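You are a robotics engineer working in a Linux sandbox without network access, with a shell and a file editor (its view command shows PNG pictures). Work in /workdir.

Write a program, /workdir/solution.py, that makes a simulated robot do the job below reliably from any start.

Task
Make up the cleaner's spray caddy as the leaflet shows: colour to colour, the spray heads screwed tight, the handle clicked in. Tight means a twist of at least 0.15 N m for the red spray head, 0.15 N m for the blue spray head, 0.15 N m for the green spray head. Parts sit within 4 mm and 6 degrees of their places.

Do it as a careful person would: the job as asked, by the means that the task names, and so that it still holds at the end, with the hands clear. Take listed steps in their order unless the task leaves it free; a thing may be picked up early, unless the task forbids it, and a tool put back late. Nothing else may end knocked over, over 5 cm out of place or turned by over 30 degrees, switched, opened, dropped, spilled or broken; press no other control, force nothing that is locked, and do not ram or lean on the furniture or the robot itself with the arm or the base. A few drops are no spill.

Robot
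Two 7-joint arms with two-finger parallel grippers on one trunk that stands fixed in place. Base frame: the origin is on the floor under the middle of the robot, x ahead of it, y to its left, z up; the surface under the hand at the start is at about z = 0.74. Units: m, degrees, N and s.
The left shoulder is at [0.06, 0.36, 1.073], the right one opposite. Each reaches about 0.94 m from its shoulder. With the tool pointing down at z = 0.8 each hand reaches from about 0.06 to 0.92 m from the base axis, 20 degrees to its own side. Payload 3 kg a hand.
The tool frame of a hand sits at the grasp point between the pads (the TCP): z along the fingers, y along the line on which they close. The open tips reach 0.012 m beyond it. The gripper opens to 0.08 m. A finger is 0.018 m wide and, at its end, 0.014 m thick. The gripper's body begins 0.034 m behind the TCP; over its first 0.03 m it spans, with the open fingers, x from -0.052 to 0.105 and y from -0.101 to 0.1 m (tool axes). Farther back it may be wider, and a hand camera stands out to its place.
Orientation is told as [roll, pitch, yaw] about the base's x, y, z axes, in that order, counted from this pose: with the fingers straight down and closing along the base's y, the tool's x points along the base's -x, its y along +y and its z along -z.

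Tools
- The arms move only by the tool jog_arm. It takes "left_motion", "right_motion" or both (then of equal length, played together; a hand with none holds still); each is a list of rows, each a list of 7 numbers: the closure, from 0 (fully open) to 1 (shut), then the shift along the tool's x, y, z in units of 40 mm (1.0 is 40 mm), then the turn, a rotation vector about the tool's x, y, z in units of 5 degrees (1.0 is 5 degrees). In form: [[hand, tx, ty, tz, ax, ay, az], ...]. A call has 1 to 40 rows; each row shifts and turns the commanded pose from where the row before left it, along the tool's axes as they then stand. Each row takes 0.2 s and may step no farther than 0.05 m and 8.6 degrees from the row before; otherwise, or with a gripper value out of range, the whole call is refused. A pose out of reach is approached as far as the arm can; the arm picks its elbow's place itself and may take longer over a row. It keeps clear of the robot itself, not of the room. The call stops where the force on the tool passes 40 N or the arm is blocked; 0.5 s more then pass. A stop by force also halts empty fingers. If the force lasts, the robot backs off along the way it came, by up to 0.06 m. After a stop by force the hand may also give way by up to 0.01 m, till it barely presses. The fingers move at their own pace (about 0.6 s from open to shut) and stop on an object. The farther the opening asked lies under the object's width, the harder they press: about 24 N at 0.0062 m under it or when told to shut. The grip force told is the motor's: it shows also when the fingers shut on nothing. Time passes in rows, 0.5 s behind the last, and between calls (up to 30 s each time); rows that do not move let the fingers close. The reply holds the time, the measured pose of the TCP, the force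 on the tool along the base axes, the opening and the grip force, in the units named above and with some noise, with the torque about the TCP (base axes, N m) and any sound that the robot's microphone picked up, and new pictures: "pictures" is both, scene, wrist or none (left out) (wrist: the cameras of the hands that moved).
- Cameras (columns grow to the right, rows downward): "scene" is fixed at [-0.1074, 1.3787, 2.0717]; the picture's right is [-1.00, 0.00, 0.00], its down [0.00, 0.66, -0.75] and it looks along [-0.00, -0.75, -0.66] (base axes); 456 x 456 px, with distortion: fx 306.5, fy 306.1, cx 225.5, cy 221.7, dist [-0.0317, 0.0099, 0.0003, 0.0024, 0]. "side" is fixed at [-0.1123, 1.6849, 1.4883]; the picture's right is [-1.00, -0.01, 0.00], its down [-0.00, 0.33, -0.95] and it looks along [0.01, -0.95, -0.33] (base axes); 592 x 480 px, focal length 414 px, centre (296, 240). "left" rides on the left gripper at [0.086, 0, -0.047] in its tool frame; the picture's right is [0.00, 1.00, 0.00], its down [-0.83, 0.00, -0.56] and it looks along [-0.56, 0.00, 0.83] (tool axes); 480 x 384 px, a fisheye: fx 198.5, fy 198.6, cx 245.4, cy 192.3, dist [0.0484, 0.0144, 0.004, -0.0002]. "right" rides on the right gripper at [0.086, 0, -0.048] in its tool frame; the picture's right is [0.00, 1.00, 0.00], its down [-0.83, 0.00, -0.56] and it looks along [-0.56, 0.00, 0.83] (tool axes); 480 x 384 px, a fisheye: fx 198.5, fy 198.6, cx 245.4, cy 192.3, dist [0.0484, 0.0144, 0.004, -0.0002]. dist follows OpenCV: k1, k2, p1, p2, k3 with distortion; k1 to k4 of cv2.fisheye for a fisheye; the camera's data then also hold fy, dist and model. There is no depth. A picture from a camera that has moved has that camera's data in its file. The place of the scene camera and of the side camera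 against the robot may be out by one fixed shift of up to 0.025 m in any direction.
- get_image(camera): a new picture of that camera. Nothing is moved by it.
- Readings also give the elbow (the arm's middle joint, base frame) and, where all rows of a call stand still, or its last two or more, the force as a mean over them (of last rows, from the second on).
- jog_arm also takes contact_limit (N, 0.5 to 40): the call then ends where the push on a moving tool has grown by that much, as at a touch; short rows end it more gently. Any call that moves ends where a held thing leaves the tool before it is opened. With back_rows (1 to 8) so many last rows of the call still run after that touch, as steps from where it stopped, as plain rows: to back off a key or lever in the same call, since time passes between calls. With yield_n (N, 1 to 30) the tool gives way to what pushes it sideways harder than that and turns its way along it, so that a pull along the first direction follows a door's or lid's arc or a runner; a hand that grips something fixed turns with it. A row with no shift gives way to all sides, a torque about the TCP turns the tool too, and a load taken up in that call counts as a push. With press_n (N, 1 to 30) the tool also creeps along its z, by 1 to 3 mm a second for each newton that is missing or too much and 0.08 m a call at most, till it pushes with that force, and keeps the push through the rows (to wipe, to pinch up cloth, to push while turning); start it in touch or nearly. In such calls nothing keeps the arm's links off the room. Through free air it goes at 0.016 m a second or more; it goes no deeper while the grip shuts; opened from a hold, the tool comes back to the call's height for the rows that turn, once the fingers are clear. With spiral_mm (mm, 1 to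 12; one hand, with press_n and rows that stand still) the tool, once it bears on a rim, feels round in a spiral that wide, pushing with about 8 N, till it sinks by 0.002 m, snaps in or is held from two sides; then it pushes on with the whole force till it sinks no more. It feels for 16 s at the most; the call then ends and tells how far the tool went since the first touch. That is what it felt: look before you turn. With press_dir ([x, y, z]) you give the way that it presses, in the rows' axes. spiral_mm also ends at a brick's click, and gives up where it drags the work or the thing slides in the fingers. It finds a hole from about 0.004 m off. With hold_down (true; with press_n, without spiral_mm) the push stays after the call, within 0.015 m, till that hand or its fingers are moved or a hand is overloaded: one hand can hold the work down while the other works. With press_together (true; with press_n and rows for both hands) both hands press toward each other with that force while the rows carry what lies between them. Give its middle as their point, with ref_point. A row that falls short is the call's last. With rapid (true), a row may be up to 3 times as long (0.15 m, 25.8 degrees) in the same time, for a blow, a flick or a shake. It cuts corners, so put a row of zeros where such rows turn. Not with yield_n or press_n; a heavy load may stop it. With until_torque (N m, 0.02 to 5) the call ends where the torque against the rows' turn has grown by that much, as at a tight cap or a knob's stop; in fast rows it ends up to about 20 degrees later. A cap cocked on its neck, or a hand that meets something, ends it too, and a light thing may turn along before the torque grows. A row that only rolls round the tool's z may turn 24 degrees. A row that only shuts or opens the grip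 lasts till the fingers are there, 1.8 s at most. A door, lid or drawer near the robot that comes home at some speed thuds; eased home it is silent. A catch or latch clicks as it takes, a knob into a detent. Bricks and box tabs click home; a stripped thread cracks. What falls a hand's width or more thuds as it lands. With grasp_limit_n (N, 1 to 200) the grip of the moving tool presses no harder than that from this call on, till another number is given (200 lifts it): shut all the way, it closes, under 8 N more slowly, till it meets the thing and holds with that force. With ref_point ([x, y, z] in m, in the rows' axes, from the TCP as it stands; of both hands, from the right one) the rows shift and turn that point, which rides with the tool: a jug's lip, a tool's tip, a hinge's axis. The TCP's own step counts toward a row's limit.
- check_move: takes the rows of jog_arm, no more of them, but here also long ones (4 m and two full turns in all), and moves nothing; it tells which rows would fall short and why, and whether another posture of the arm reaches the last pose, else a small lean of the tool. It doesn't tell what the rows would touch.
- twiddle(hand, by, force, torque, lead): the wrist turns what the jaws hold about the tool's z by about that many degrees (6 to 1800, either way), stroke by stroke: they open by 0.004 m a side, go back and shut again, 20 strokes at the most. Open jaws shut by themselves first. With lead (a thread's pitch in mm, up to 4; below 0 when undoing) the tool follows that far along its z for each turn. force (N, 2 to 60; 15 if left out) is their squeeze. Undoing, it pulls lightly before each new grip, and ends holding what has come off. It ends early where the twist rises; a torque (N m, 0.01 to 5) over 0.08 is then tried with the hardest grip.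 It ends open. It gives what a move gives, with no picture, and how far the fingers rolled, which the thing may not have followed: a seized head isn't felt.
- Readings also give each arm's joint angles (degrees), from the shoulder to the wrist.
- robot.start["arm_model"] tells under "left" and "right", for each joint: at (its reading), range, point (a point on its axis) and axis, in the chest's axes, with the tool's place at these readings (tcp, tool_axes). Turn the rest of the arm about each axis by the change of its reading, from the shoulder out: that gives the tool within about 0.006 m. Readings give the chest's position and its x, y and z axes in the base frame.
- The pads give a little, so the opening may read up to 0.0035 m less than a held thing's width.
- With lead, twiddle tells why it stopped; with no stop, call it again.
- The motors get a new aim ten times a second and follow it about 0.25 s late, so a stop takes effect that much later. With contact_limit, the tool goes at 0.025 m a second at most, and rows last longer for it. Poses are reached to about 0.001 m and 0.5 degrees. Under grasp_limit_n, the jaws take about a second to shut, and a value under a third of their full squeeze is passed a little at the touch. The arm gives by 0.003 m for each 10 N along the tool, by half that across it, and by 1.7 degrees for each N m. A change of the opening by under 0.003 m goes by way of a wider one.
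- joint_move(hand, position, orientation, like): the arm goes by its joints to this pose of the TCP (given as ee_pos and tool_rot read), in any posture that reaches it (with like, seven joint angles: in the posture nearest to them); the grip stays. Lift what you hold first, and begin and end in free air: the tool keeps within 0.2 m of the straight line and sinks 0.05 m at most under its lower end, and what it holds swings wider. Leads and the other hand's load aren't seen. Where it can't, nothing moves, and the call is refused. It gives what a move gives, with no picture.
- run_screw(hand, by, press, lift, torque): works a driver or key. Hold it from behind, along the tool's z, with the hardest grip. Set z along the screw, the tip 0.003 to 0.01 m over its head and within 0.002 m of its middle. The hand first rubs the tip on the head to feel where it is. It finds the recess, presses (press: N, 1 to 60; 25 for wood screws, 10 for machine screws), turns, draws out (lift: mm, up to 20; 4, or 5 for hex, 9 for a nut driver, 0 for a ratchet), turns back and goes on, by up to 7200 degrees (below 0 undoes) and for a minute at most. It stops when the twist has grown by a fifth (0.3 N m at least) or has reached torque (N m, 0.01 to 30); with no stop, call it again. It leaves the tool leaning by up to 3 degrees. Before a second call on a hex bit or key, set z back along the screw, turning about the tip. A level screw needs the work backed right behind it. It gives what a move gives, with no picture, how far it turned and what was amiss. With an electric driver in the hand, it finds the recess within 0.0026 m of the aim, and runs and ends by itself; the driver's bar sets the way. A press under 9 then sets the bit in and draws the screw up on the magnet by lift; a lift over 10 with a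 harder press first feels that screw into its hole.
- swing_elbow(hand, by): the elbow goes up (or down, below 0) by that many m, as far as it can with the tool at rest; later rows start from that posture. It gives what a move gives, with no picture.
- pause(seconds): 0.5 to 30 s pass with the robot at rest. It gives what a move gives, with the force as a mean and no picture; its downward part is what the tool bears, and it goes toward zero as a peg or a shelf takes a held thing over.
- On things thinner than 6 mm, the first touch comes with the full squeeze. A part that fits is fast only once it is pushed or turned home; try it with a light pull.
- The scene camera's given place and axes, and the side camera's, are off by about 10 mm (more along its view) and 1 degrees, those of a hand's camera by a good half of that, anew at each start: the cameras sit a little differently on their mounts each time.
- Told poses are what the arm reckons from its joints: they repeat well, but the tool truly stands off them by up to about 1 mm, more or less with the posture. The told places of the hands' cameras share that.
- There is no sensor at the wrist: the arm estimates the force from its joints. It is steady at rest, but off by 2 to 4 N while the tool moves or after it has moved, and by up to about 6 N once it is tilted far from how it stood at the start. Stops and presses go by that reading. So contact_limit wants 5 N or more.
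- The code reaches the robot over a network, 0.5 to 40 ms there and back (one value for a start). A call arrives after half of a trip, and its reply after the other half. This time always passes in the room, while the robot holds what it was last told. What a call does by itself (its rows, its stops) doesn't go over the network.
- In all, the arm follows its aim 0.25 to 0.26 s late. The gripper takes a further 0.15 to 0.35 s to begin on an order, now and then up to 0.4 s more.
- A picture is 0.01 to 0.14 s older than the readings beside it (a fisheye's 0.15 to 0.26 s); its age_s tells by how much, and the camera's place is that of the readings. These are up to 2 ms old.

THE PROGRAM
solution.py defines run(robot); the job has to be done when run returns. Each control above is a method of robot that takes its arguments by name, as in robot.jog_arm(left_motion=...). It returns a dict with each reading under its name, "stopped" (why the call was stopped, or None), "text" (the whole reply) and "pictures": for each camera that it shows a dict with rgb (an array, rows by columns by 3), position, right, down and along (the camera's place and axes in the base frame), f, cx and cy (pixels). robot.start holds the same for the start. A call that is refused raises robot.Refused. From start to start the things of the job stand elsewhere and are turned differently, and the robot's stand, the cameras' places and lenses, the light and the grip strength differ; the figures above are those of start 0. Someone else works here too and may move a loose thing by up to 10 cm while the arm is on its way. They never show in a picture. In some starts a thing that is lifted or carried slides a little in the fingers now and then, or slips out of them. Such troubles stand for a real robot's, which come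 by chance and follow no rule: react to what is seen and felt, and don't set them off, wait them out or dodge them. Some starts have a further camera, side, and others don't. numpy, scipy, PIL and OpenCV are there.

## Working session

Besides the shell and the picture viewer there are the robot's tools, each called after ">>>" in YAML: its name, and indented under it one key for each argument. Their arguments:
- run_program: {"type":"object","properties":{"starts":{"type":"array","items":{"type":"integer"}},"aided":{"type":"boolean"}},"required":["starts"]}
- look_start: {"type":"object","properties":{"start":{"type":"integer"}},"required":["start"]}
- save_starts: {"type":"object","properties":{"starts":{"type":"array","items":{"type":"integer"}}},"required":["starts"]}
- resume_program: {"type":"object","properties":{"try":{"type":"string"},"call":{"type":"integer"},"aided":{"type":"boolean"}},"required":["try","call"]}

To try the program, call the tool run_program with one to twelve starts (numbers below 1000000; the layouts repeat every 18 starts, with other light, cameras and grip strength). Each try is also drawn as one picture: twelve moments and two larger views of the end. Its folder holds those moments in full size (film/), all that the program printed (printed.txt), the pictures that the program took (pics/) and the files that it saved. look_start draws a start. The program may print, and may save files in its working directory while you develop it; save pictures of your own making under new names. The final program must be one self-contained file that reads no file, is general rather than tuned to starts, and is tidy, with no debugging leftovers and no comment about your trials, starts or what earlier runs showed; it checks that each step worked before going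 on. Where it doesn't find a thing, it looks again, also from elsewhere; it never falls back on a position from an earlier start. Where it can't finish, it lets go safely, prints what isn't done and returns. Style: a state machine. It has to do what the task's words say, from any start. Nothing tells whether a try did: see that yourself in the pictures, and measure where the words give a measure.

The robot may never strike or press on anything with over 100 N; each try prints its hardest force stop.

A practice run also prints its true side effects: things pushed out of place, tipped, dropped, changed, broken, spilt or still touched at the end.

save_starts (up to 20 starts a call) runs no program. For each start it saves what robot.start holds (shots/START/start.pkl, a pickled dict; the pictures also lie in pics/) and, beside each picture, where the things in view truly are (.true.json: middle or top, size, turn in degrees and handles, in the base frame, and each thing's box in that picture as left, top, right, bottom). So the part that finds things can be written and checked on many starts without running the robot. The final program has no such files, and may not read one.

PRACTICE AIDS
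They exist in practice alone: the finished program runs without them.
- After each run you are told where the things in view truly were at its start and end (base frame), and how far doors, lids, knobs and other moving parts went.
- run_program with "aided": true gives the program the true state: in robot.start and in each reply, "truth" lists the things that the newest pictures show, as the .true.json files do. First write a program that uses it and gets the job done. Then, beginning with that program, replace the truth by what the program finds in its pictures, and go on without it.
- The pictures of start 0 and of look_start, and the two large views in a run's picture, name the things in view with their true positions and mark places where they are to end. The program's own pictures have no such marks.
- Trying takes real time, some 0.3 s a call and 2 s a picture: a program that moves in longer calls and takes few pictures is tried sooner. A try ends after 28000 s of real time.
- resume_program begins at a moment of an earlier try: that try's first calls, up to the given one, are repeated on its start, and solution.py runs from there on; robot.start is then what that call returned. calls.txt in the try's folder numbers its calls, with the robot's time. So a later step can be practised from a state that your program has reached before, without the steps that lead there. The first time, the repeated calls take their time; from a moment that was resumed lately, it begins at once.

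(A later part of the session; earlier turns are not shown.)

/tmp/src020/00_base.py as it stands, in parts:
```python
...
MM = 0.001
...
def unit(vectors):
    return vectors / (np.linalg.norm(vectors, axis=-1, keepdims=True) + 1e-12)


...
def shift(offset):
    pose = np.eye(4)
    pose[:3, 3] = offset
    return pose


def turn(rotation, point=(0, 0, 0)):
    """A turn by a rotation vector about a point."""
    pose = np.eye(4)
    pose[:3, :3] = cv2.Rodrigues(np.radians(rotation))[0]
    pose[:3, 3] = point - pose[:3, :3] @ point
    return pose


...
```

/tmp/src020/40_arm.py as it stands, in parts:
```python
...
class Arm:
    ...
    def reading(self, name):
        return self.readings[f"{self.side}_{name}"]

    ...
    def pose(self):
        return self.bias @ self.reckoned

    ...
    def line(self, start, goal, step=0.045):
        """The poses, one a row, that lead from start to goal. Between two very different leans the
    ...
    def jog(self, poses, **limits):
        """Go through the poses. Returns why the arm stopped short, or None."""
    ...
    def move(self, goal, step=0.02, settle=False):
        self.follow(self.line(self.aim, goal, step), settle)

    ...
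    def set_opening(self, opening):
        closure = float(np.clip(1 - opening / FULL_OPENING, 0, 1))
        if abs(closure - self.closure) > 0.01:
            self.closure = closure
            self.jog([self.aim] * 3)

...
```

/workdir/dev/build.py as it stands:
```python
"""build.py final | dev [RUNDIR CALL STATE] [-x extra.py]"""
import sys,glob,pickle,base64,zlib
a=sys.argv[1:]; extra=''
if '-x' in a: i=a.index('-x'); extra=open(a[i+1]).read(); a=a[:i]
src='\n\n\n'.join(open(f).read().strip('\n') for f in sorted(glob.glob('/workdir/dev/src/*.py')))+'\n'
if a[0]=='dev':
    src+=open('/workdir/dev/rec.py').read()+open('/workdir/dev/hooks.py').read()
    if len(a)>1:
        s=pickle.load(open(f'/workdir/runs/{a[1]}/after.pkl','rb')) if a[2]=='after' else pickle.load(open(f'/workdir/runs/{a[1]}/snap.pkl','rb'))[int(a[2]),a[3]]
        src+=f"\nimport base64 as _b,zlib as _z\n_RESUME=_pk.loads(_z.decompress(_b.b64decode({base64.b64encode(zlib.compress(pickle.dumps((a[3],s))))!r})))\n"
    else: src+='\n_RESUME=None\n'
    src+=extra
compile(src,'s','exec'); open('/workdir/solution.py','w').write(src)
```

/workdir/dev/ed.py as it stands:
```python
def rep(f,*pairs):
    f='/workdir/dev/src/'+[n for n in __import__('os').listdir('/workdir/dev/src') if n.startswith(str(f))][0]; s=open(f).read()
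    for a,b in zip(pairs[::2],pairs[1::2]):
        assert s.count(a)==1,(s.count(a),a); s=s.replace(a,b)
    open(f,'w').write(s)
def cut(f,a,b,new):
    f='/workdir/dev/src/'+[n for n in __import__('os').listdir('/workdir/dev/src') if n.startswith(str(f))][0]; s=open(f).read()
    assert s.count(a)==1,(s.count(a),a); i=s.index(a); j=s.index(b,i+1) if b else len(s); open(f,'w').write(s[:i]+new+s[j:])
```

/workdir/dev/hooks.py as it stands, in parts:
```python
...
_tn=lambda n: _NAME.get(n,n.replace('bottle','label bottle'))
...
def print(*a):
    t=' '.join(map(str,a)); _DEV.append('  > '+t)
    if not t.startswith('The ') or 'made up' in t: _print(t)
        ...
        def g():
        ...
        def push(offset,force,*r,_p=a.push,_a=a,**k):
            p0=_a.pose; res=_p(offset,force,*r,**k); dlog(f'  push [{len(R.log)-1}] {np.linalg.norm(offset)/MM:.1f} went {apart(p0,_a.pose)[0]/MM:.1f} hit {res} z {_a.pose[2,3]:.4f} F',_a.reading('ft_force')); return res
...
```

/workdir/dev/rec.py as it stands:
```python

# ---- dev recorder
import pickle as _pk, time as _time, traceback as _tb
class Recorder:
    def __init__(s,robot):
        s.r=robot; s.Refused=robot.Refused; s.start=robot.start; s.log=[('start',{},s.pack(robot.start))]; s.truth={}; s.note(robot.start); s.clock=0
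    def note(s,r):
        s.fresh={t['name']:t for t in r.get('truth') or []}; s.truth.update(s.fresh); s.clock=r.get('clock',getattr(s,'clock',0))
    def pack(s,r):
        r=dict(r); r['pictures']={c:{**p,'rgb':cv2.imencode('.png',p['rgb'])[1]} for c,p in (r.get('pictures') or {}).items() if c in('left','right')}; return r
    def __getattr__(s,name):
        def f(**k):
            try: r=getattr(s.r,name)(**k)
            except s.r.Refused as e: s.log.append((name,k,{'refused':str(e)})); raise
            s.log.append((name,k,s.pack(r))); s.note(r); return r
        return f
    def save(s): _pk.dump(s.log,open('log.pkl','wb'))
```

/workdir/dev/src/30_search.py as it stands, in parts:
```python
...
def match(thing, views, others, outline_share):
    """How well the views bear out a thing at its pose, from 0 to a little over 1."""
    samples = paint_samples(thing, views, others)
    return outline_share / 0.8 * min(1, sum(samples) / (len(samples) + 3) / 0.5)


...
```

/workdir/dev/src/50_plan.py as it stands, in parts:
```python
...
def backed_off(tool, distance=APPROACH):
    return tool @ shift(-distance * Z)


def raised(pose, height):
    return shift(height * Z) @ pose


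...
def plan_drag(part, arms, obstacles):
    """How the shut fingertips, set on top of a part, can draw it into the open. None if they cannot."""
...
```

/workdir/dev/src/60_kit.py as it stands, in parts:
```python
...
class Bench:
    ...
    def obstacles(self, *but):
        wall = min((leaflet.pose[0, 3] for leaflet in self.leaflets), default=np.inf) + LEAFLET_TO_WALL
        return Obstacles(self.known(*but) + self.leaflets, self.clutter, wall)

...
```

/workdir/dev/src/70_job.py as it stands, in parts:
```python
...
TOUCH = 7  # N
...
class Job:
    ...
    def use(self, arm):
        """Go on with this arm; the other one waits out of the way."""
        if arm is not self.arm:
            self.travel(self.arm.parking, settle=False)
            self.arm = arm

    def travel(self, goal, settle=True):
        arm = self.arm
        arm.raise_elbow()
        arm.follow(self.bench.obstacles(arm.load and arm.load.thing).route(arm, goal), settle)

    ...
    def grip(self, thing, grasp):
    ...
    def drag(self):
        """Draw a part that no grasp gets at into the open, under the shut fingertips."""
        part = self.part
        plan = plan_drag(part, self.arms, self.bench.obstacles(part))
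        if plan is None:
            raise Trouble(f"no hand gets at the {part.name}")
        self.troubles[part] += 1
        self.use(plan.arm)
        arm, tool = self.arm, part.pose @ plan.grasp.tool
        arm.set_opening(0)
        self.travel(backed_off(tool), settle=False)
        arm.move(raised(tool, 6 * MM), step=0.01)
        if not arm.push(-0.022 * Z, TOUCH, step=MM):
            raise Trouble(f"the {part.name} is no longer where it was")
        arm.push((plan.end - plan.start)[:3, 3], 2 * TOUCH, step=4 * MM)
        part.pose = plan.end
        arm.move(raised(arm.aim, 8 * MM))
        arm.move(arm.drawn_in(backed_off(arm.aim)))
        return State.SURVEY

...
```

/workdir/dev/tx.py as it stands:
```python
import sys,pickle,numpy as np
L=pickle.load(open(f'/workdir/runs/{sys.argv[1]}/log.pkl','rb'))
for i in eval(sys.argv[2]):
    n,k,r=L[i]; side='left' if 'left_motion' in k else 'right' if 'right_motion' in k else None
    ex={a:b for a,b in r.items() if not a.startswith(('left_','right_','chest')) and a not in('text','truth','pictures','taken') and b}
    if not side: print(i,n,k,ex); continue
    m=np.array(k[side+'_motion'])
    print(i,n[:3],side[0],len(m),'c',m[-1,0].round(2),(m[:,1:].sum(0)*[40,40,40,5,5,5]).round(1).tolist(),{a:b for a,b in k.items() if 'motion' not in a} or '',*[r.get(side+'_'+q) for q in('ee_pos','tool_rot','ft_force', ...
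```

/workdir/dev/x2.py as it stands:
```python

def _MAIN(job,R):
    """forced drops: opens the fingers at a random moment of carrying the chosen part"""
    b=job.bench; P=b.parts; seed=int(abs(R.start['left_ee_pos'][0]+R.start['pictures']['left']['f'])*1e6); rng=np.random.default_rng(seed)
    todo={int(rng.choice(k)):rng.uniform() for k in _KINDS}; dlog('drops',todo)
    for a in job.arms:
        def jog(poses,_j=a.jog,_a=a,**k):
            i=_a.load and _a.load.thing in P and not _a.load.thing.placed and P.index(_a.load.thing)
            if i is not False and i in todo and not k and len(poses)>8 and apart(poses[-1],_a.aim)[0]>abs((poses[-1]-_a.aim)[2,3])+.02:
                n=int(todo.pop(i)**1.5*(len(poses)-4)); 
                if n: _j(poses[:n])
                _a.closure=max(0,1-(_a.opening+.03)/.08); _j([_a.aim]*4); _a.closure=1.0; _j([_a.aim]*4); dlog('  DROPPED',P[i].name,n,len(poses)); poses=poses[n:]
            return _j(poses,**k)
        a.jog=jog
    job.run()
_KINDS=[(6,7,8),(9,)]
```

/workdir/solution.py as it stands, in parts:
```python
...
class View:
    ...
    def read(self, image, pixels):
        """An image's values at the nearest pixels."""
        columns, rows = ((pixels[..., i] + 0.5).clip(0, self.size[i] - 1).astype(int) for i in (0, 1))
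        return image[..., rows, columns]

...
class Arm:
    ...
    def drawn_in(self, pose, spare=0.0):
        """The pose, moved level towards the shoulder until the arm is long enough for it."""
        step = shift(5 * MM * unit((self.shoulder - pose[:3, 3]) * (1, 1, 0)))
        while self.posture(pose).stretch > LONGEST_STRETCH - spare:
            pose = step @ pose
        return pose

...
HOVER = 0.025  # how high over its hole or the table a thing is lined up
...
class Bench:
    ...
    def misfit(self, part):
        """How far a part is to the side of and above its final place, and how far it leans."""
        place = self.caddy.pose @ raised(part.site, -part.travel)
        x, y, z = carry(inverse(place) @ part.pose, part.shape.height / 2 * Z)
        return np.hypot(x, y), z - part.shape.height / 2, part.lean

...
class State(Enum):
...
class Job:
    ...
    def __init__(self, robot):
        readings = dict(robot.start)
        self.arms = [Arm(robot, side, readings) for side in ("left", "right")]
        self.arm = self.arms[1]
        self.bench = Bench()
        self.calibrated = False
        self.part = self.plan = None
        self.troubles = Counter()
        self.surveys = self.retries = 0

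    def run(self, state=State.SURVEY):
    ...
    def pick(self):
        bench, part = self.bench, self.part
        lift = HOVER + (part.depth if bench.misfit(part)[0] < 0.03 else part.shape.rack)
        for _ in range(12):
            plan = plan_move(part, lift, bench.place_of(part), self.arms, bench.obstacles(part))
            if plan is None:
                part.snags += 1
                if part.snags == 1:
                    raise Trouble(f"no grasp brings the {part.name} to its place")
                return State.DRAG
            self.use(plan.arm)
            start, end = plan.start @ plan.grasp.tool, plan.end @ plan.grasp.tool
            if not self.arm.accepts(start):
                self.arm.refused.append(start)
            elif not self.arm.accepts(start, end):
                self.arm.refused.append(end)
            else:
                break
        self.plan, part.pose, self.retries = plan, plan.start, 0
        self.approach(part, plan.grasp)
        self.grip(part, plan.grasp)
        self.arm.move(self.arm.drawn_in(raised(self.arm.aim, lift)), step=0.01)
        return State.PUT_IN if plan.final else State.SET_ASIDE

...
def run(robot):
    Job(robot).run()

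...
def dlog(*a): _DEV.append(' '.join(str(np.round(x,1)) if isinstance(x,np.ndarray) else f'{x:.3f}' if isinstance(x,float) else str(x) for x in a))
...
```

```bash
cd /workdir/dev; cat > sm.py <<'E'
"""short log of a run: sm.py RUN [from_call [to_call]] [-v]"""
import sys,re
a=[x for x in sys.argv[1:] if x!='-v']; V='-v' in sys.argv; lo,hi=(list(map(int,a[1:]))+[0,10**9][len(a)-1:]) ; on=False; part=''; out=[]; n=0
for l in open(f'/workdir/runs/{a[0]}/dev.txt'):
    l=l.rstrip(); m=re.match(r'\[(\d+) [\d.]+s\] (\w+) (.*)',l)
    if m:
        on=lo<=int(m[1])<=hi; part=m[3]
        if on: out.append(f'\n{m[1]} {m[2]} {part.replace("spray ","")}')
    elif not on: continue
    elif l.startswith('  !!'): out.append(l.strip())
    elif l.startswith('  plan'): w=l.split(); out.append(f'{w[1][0]} c{w[3]} w{w[5]} l{w[9]} {w[11][0]}')
    elif l.startswith('  push'): w=l.split(); out.append(f'p{w[2]}>{w[4]}{"!" if w[6]=="True" else ""}')
    elif l.startswith('  grip') and V: out.append('g'+re.sub(r' +',' ',l[6:].replace(part+' ','').split(' yaw')[0]))
    elif l.startswith('   '+part): out.append(re.sub(r' +',' ',l[4+len(part):]))
print(' '.join(out))
E
python3 sm.py 023_start44
```

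```text
0 PICK red head l c2.0 w24 l0 T err [-0.8 -0.6 0.4] tilt 97.0/97 yaw 169.2/-11.0 foot 0.735 
0 DRAG red head p22.0>8.4! p85.0>85.2 err [-56.8 -23.6 0.4] tilt 97.0/97 yaw 169.2/-26.0 foot 0.735 
8 SURVEY red head err [-1.3 -1.2 0.4] tilt 97.0/97 yaw 154.9/-26.0 foot 0.735 
62 PICK red head l c2.0 w24 l0 T err [-1.3 -1.2 0.4] tilt 97.0/97 yaw 154.9/-26.0 foot 0.735 
62 DRAG red head p22.0>6.3! p90.0>90.7 err [-92.3 -1.2 0.4] tilt 97.0/97 yaw 154.9/-26.0 foot 0.735 
69 SURVEY red head err [-0.9 -0.8 0.4] tilt 97.0/97 yaw 154.5/-26.0 foot 0.735 
124 PICK red head l c2.0 w24 l0 T err [-0.9 -0.8 0.4] tilt 97.0/97 yaw 154.5/-26.0 foot 0.735 
124 DRAG red head p22.0>8.5! p90.0>89.9 err [-84.9 1.2 0.4] tilt 97.0/97 yaw 154.5/-32.0 foot 0.735 
132 SURVEY red head err [-0.5 -0.8 0.4] tilt 97.0/97 yaw 148.5/-32.0 foot 0.735 
186 PICK red head p45.0>44.8 l c17.0 w74 l31 F err [-0.9 -1.1 0.2] tilt 97.4/96 yaw 147.9/-30.0 foot 0.76 
197 SET_ASIDE red head p11.0>9.2! err [-1. -0. 0.3] tilt 97.0/97 yaw 180.0/0.0 foot 0.735 
203 PICK red head p45.0>44.5 l c8.2 w74 l49 F err [-0.1 -0.5 -0.3] tilt 96.8/97 yaw 179.7/2.0 foot 0.76 
213 SET_ASIDE red head p11.0>10.0 err [ 0. -0. 0.1] tilt 0.0/0 yaw 0.0/-1.0 foot 0.74 
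220 PICK red head p45.0>44.8 l c1.6 w24 l0 T err [ 0.5 -0.4 1. ] tilt 0.1/0 yaw -0.6/-1.0 foot 0.764 
233 PUT_IN red head p40.0>30.8! p13.5>12.3 err [-0.4 -0.3 0.8] tilt 0.4/0 yaw -165.9/-166.0 foot 0.871
```

```bash
cd /workdir/dev; python3 tx.py 023_start44 "[4,5,6,65,66,67]" | cut -c1-200; cat > x4.py <<'E'

def _MAIN(job,R):
    part=job.part; b=job.bench
    def truth(): R.get_image(camera='scene'); R.get_image(camera='left'); u=R.truth[_tn(part.name)]; return np.array(u['centre']),u['yaw']
    plan=plan_drag(part,job.arms,b.obstacles(part)); job.use(plan.arm); arm=job.arm; tool=part.pose@plan.grasp.tool
    arm.set_opening(0); job.travel(backed_off(tool)); c0,_=truth(); way=unit((plan.end-plan.start)[:3,3]); arm.move(raised(tool,6*MM),step=.01)
    for deep in(1,2.5,5,8):
        arm.push(-.022*Z,TOUCH,step=MM); z=arm.pose[2,3]; arm.jog([raised(arm.aim,-deep*MM)]*4); f=arm.reading('ft_force'); a,ya=truth()
        st=arm.jog(arm.line(arm.aim,shift(.02*way)@arm.aim,3*MM)); g=arm.reading('ft_force'); c,yc=truth(); print(deep,round(z,4),f,g,((c-a)/MM).round(),yc-ya,st)
        arm.jog(arm.line(arm.aim,raised(arm.aim,(deep+6)*MM),.01)); arm.move(shift((c-c0)*(1,1,0))@raised(tool,6*MM))
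E
python3 build.py dev 021_start44 after choose -x x4.py
```

```text
4 jog l 5 c 1.0 [-2.8, -1.0, 47.5, 0.1, -0.4, 0.2]  [0.5947, 0.0618, 0.789] [0.2, -15.2, -19.8] [0.5, -0.9, 0.6] [0.02, 0.05, -0.01] 0.0 [[270.0, -150.0]]
5 jog l 23 c 1.0 [5.7, 0.0, 21.3, 0.0, 0.0, 0.0] {'contact_limit': 7} [0.595, 0.0611, 0.7806] [0.1, -15.2, -19.8] [1.3, 0.0, 1.1] [0.09, 0.15, 0.03] 0.0 [('stopped', "stopped in row 15 (left hand): th
6 jog l 22 c 1.0 [54.9, -63.2, -14.7, 0.0, 0.0, 0.0] {'contact_limit': 14} [0.5197, 0.0213, 0.7811] [0.2, -15.3, -19.8] [2.2, -0.4, -0.4] [0.19, 0.25, 0.06] 0.0 [[280.0, -150.0]]
65 jog l 5 c 1.0 [-1.6, 0.0, 49.2, 0.0, 0.0, 0.0]  [0.5752, 0.043, 0.7891] [-0.1, -15.2, -40.1] [0.7, 1.0, 0.4] [-0.1, 0.17, 0.16] 0.0 [[160.0, -180.0]]
66 jog l 23 c 1.0 [5.7, 0.0, 21.3, 0.0, 0.0, 0.0] {'contact_limit': 7} [0.5759, 0.0422, 0.7829] [-0.1, -15.2, -40.1] [0.7, 1.1, 2.3] [-0.04, 0.13, -0.06] 0.0 [('stopped', "stopped in row 12 (left hand
67 jog l 23 c 1.0 [66.6, -57.9, -17.8, 0.0, 0.0, 0.0] {'contact_limit': 14} [0.4852, 0.0429, 0.7833] [-0.1, -15.3, -40.2] [2.6, 1.4, -0.5] [0.08, 0.28, -0.14] 0.0 [[150.0, -180.0]]
```

>>> resume_program:
  try: "021_start44"
  call: 247
  aided: true

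```text
start 44: the program ran to its end; ended at 525 s after 42 calls; force stops 0; side effects: none; picture: runs/024_start44/film.png
truly, at the start (base frame, m): spray caddy middle [0.7, -0.082, 0.761], turned -92.0 degrees; red label bottle middle [0.848, -0.1, 0.806], turned -98.0 degrees; red refill middle [0.773, -0.325, 0.803], turned -90.0 degrees; blue label bottle middle [0.84, -0.189, 0.806], turned 26.0 degrees; blue refill middle [0.643, -0.325, 0.803], turned -90.0 degrees; green label bottle middle [0.765, 0.136, 0.806], turned -165.0 degrees; green refill middle [0.708, -0.325, 0.803], turned -90.0 degrees; keyboard brush middle [0.838, -0.325, 0.81], turned -90.0 degrees; small yellow squeegee middle [0.85, -0.41, 0.801], turned 0.0 degrees; red spray head middle [0.555, 0.058, 0.769], turned 133.0 degrees; blue spray head middle [0.86, 0.113, 0.769], turned 160.0 degrees; green spray head middle [0.574, 0.145, 0.769], turned 93.0 degrees; black carrying handle middle [0.695, -0.41, 0.817], turned 0.0 degrees; thumb nut middle [0.675, 0.34, 0.748], turned 90.0 degrees; thumb nut middle [0.735, 0.34, 0.748], turned 90.0 degrees; yellow network insert middle [0.795, 0.34, 0.755], turned -90.0 degrees
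truly, at the end (base frame, m): spray caddy middle [0.7, -0.082, 0.761], turned -92.0 degrees; red label bottle middle [0.663, 0.028, 0.812], turned -92.0 degrees; red refill middle [0.664, 0.028, 0.837], turned -81.0 degrees; blue label bottle middle [0.659, -0.082, 0.812], turned -2.0 degrees; blue refill middle [0.659, -0.081, 0.837], turned -95.0 degrees; green label bottle middle [0.656, -0.192, 0.812], turned -92.0 degrees; green refill middle [0.655, -0.192, 0.837], turned 75.0 degrees; keyboard brush middle [0.838, -0.325, 0.81], turned -90.0 degrees; small yellow squeegee middle [0.85, -0.41, 0.801], turned 0.0 degrees; red spray head middle [0.531, 0.024, 0.755], turned 72.0 degrees; blue spray head middle [0.86, 0.113, 0.769], turned 160.0 degrees; green spray head middle [0.574, 0.145, 0.769], turned 93.0 degrees; black carrying handle middle [0.695, -0.41, 0.817], turned 0.0 degrees; thumb nut middle [0.675, 0.34, 0.748], turned 90.0 degrees; thumb nut middle [0.735, 0.34, 0.748], turned 90.0 degrees; yellow network insert middle [0.795, 0.34, 0.755], turned -90.0 degrees
1 0.781 [0.9, -0.3, 3.7] [2.2, 2.1, 4.4] [-16.  -8.   0.] 81.0 None
2.5 0.7807 [-0.4, 0.8, 6.5] [3.2, 1.7, 4.9] [-15.  -9.   0.] 87.0 None
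5 0.7809 [-1.7, 1.4, 11.8] [3.9, 0.3, 11.6] [-16.  -9.   0.] 9.0 None
8 0.7811 [-0.7, 2.6, 17.3] [7.3, 3.4, 15.5] [-12.  -8.   0.] 89.0 None
```

```bash
cd /workdir/dev; python3 - <<'E'
from ed import *
rep(70,"""        arm.push((plan.end - plan.start)[:3, 3], 2""","""        arm.jog([raised(arm.aim, -2.5 * MM)] * 2)
        arm.push((plan.end - plan.start)[:3, 3], 2""","arm.move(raised(arm.aim, 8 * MM))","arm.move(raised(arm.aim, 0.01))")
E
python3 sm.py 021_start36 | grep SCREW | head -1 | cut -c1-60; cat > x4.py <<'E'

def _MAIN(job,R):
    part=job.part; b=job.bench; arm=job.arm; g=job.plan.grasp
    def tell(s):
        R.get_image(camera='scene'); R.get_image(camera=arm.side); print(s,[(R.truth[_tn(p.name)]['foot_top_z'][0],R.truth[_tn(p.name)]['yaw']) for p in(part,part.onto[0])],arm.reading('ft_force'))
    job.travel(backed_off(part.pose@g.tool)); job.grip(part,g); tell('held')
    def up(d): arm.jog(arm.line(arm.aim,raised(arm.aim,d*MM),4*MM))
    def spin(a): arm.jog([turn(s*Z,part.pose[:3,3])@arm.aim for s in np.linspace(0,a,12)[1:]])
    up(12); tell('up'); up(-12); tell('down'); spin(20); tell('back20'); up(12); tell('up'); up(-12); spin(-20); tell('on20'); up(12); tell('up'); up(-12); spin(-40); tell('on40 more'); up(12); tell('up'); up(-12)
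E
C=$(python3 sm.py 021_start36 | grep SCREW | head -1 | cut -d' ' -f1); python3 build.py dev 021_start36 $C screw -x x4.py; echo $C
```

```text
224 SCREW red head p45.0>45.2 err [-0.1 -1.6 0.6] tilt 0.4/0
224
```

>>> resume_program:
  try: "021_start36"
  call: 224
  aided: true

```text
start 36: the program ran to its end; ended at 474 s after 33 calls; force stops 0; side effects: head red is still touched; picture: runs/025_start36/film.png
truly, at the start (base frame, m): spray caddy middle [0.602, -0.114, 0.761], turned 166.0 degrees; red label bottle middle [0.651, 0.175, 0.806], turned -76.0 degrees; red refill middle [0.723, -0.275, 0.803], turned -90.0 degrees; blue label bottle middle [0.732, 0.082, 0.806], turned -176.0 degrees; blue refill middle [0.593, -0.275, 0.803], turned -90.0 degrees; green label bottle middle [0.473, 0.135, 0.806], turned 98.0 degrees; green refill middle [0.658, -0.275, 0.803], turned -90.0 degrees; keyboard brush middle [0.788, -0.275, 0.81], turned -90.0 degrees; small yellow squeegee middle [0.8, -0.36, 0.801], turned 0.0 degrees; red spray head middle [0.82, 0.185, 0.769], turned 79.0 degrees; blue spray head middle [0.754, 0.335, 0.769], turned 66.0 degrees; green spray head middle [0.816, 0.05, 0.769], turned -101.0 degrees; black carrying handle middle [0.645, -0.36, 0.817], turned 0.0 degrees; thumb nut middle [0.625, 0.39, 0.748], turned 90.0 degrees; thumb nut middle [0.685, 0.39, 0.748], turned 90.0 degrees; yellow network insert middle [0.745, 0.39, 0.755], turned -90.0 degrees
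truly, at the end (base frame, m): spray caddy middle [0.603, -0.117, 0.761], turned 169.0 degrees; red label bottle middle [0.719, -0.099, 0.812], turned -101.0 degrees; red refill middle [0.719, -0.099, 0.837], turned -51.0 degrees; blue label bottle middle [0.611, -0.077, 0.812], turned -102.0 degrees; blue refill middle [0.611, -0.076, 0.837], turned 24.0 degrees; green label bottle middle [0.503, -0.055, 0.812], turned 79.0 degrees; green refill middle [0.504, -0.054, 0.837], turned 38.0 degrees; keyboard brush middle [0.788, -0.275, 0.81], turned -90.0 degrees; small yellow squeegee middle [0.8, -0.36, 0.801], turned 0.0 degrees; red spray head middle [0.729, -0.089, 0.911], turned 143.0 degrees; blue spray head middle [0.754, 0.335, 0.769], turned 66.0 degrees; green spray head middle [0.816, 0.05, 0.769], turned -101.0 degrees; black carrying handle middle [0.645, -0.36, 0.817], turned 0.0 degrees; leaflet middle [0.974, -0.05, 0.873], turned -90.0 degrees; white charger middle [0.64, 0.47, 0.775], turned 0.0 degrees
held [(0.871, -178.0), (0.746, -104.0)] [-0.7, 0.0, 1.4]
up [(0.883, -178.0), (0.758, -104.0)] [0.1, 0.0, -1.2]
down [(0.871, -178.0), (0.746, -104.0)] [-0.2, 0.6, -0.1]
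back20 [(0.871, -171.0), (0.746, -100.0)] [-1.7, 2.3, -0.2]
up [(0.881, -157.0), (0.746, -101.0)] [0.5, 0.5, 0.2]
on20 [(0.878, -177.0), (0.746, -101.0)] [-2.2, -2.4, 15.1]
up [(0.88, -177.0), (0.746, -101.0)] [0.2, -0.7, -1.0]
on40 more [(0.87, 143.0), (0.746, -101.0)] [-2.5, -1.2, 4.4]
up [(0.88, 143.0), (0.746, -101.0)] [0.2, -0.5, -0.5]
```

```bash
cd /workdir/dev; python3 - <<'E'
from ed import *
rep(70,"""        lift = HOVER + (part.depth if bench.misfit(part)[0] < 0.03 else part.shape.rack)
""","""        aside, above, _ = bench.misfit(part)
        lift = HOVER + (part.depth if aside < 0.03 else part.shape.rack * (part.lean < 45))
""",
"""        self.arm.move(self.arm.drawn_in(raised(self.arm.aim, lift)), step=0.01)
        return State.PUT_IN""","""        arm = self.arm
        if part.fastening == "thread" and aside < 4 * MM and abs(above) < 0.01:  # off its thread again
            arm.jog([turn(angle * Z, part.pose[:3, 3]) @ raised(arm.aim, 0.3 * MM * angle) for angle in range(16)])
        arm.move(arm.drawn_in(raised(arm.aim, lift)), step=0.01)
        return State.PUT_IN""")
s=open('x2.py').read()
s=s.replace("    job.run()\n","""    if rng.uniform()<_ASKEW:
        head=P[int(rng.integers(6,9))]; po=b.place_of; ins=job.insert; once=[1]; dlog('askew',head.name)
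        b.place_of=lambda p: po(p)@turn(-14*Z*(p is head and bool(once)))
        def insert(place):
            ins(place)
            if job.part is head: once.clear()
        job.insert=insert
    job.run()
""")+"_ASKEW=.3\n"
open('x2.py','w').write(s)
E
python3 build.py dev -x x2.py; cat > lint.py <<'E'
"""undefined global names and unused ones"""
import ast,builtins,symtable,sys,re
src=open('/workdir/solution.py').read(); top=symtable.symtable(src,'s','exec'); D={s.get_name() for s in top.get_symbols() if s.is_assigned() or s.is_imported() or s.is_namespace()}
def walk(t):
    for s in t.get_symbols():
        if s.is_global() and s.is_referenced() and s.get_name() not in D and not hasattr(builtins,s.get_name()): print('undefined',t.get_name(),s.get_name())
    for c in t.get_children(): walk(c)
walk(top)
names=D|{n.name for n in ast.walk(ast.parse(src)) if isinstance(n,ast.FunctionDef)}
print('unused',[n for n in names if len(re.findall(r'\b'+n+r'\b',src,re.I))<2])
E
python3 lint.py
```

```text
unused ['__getattr__']
```

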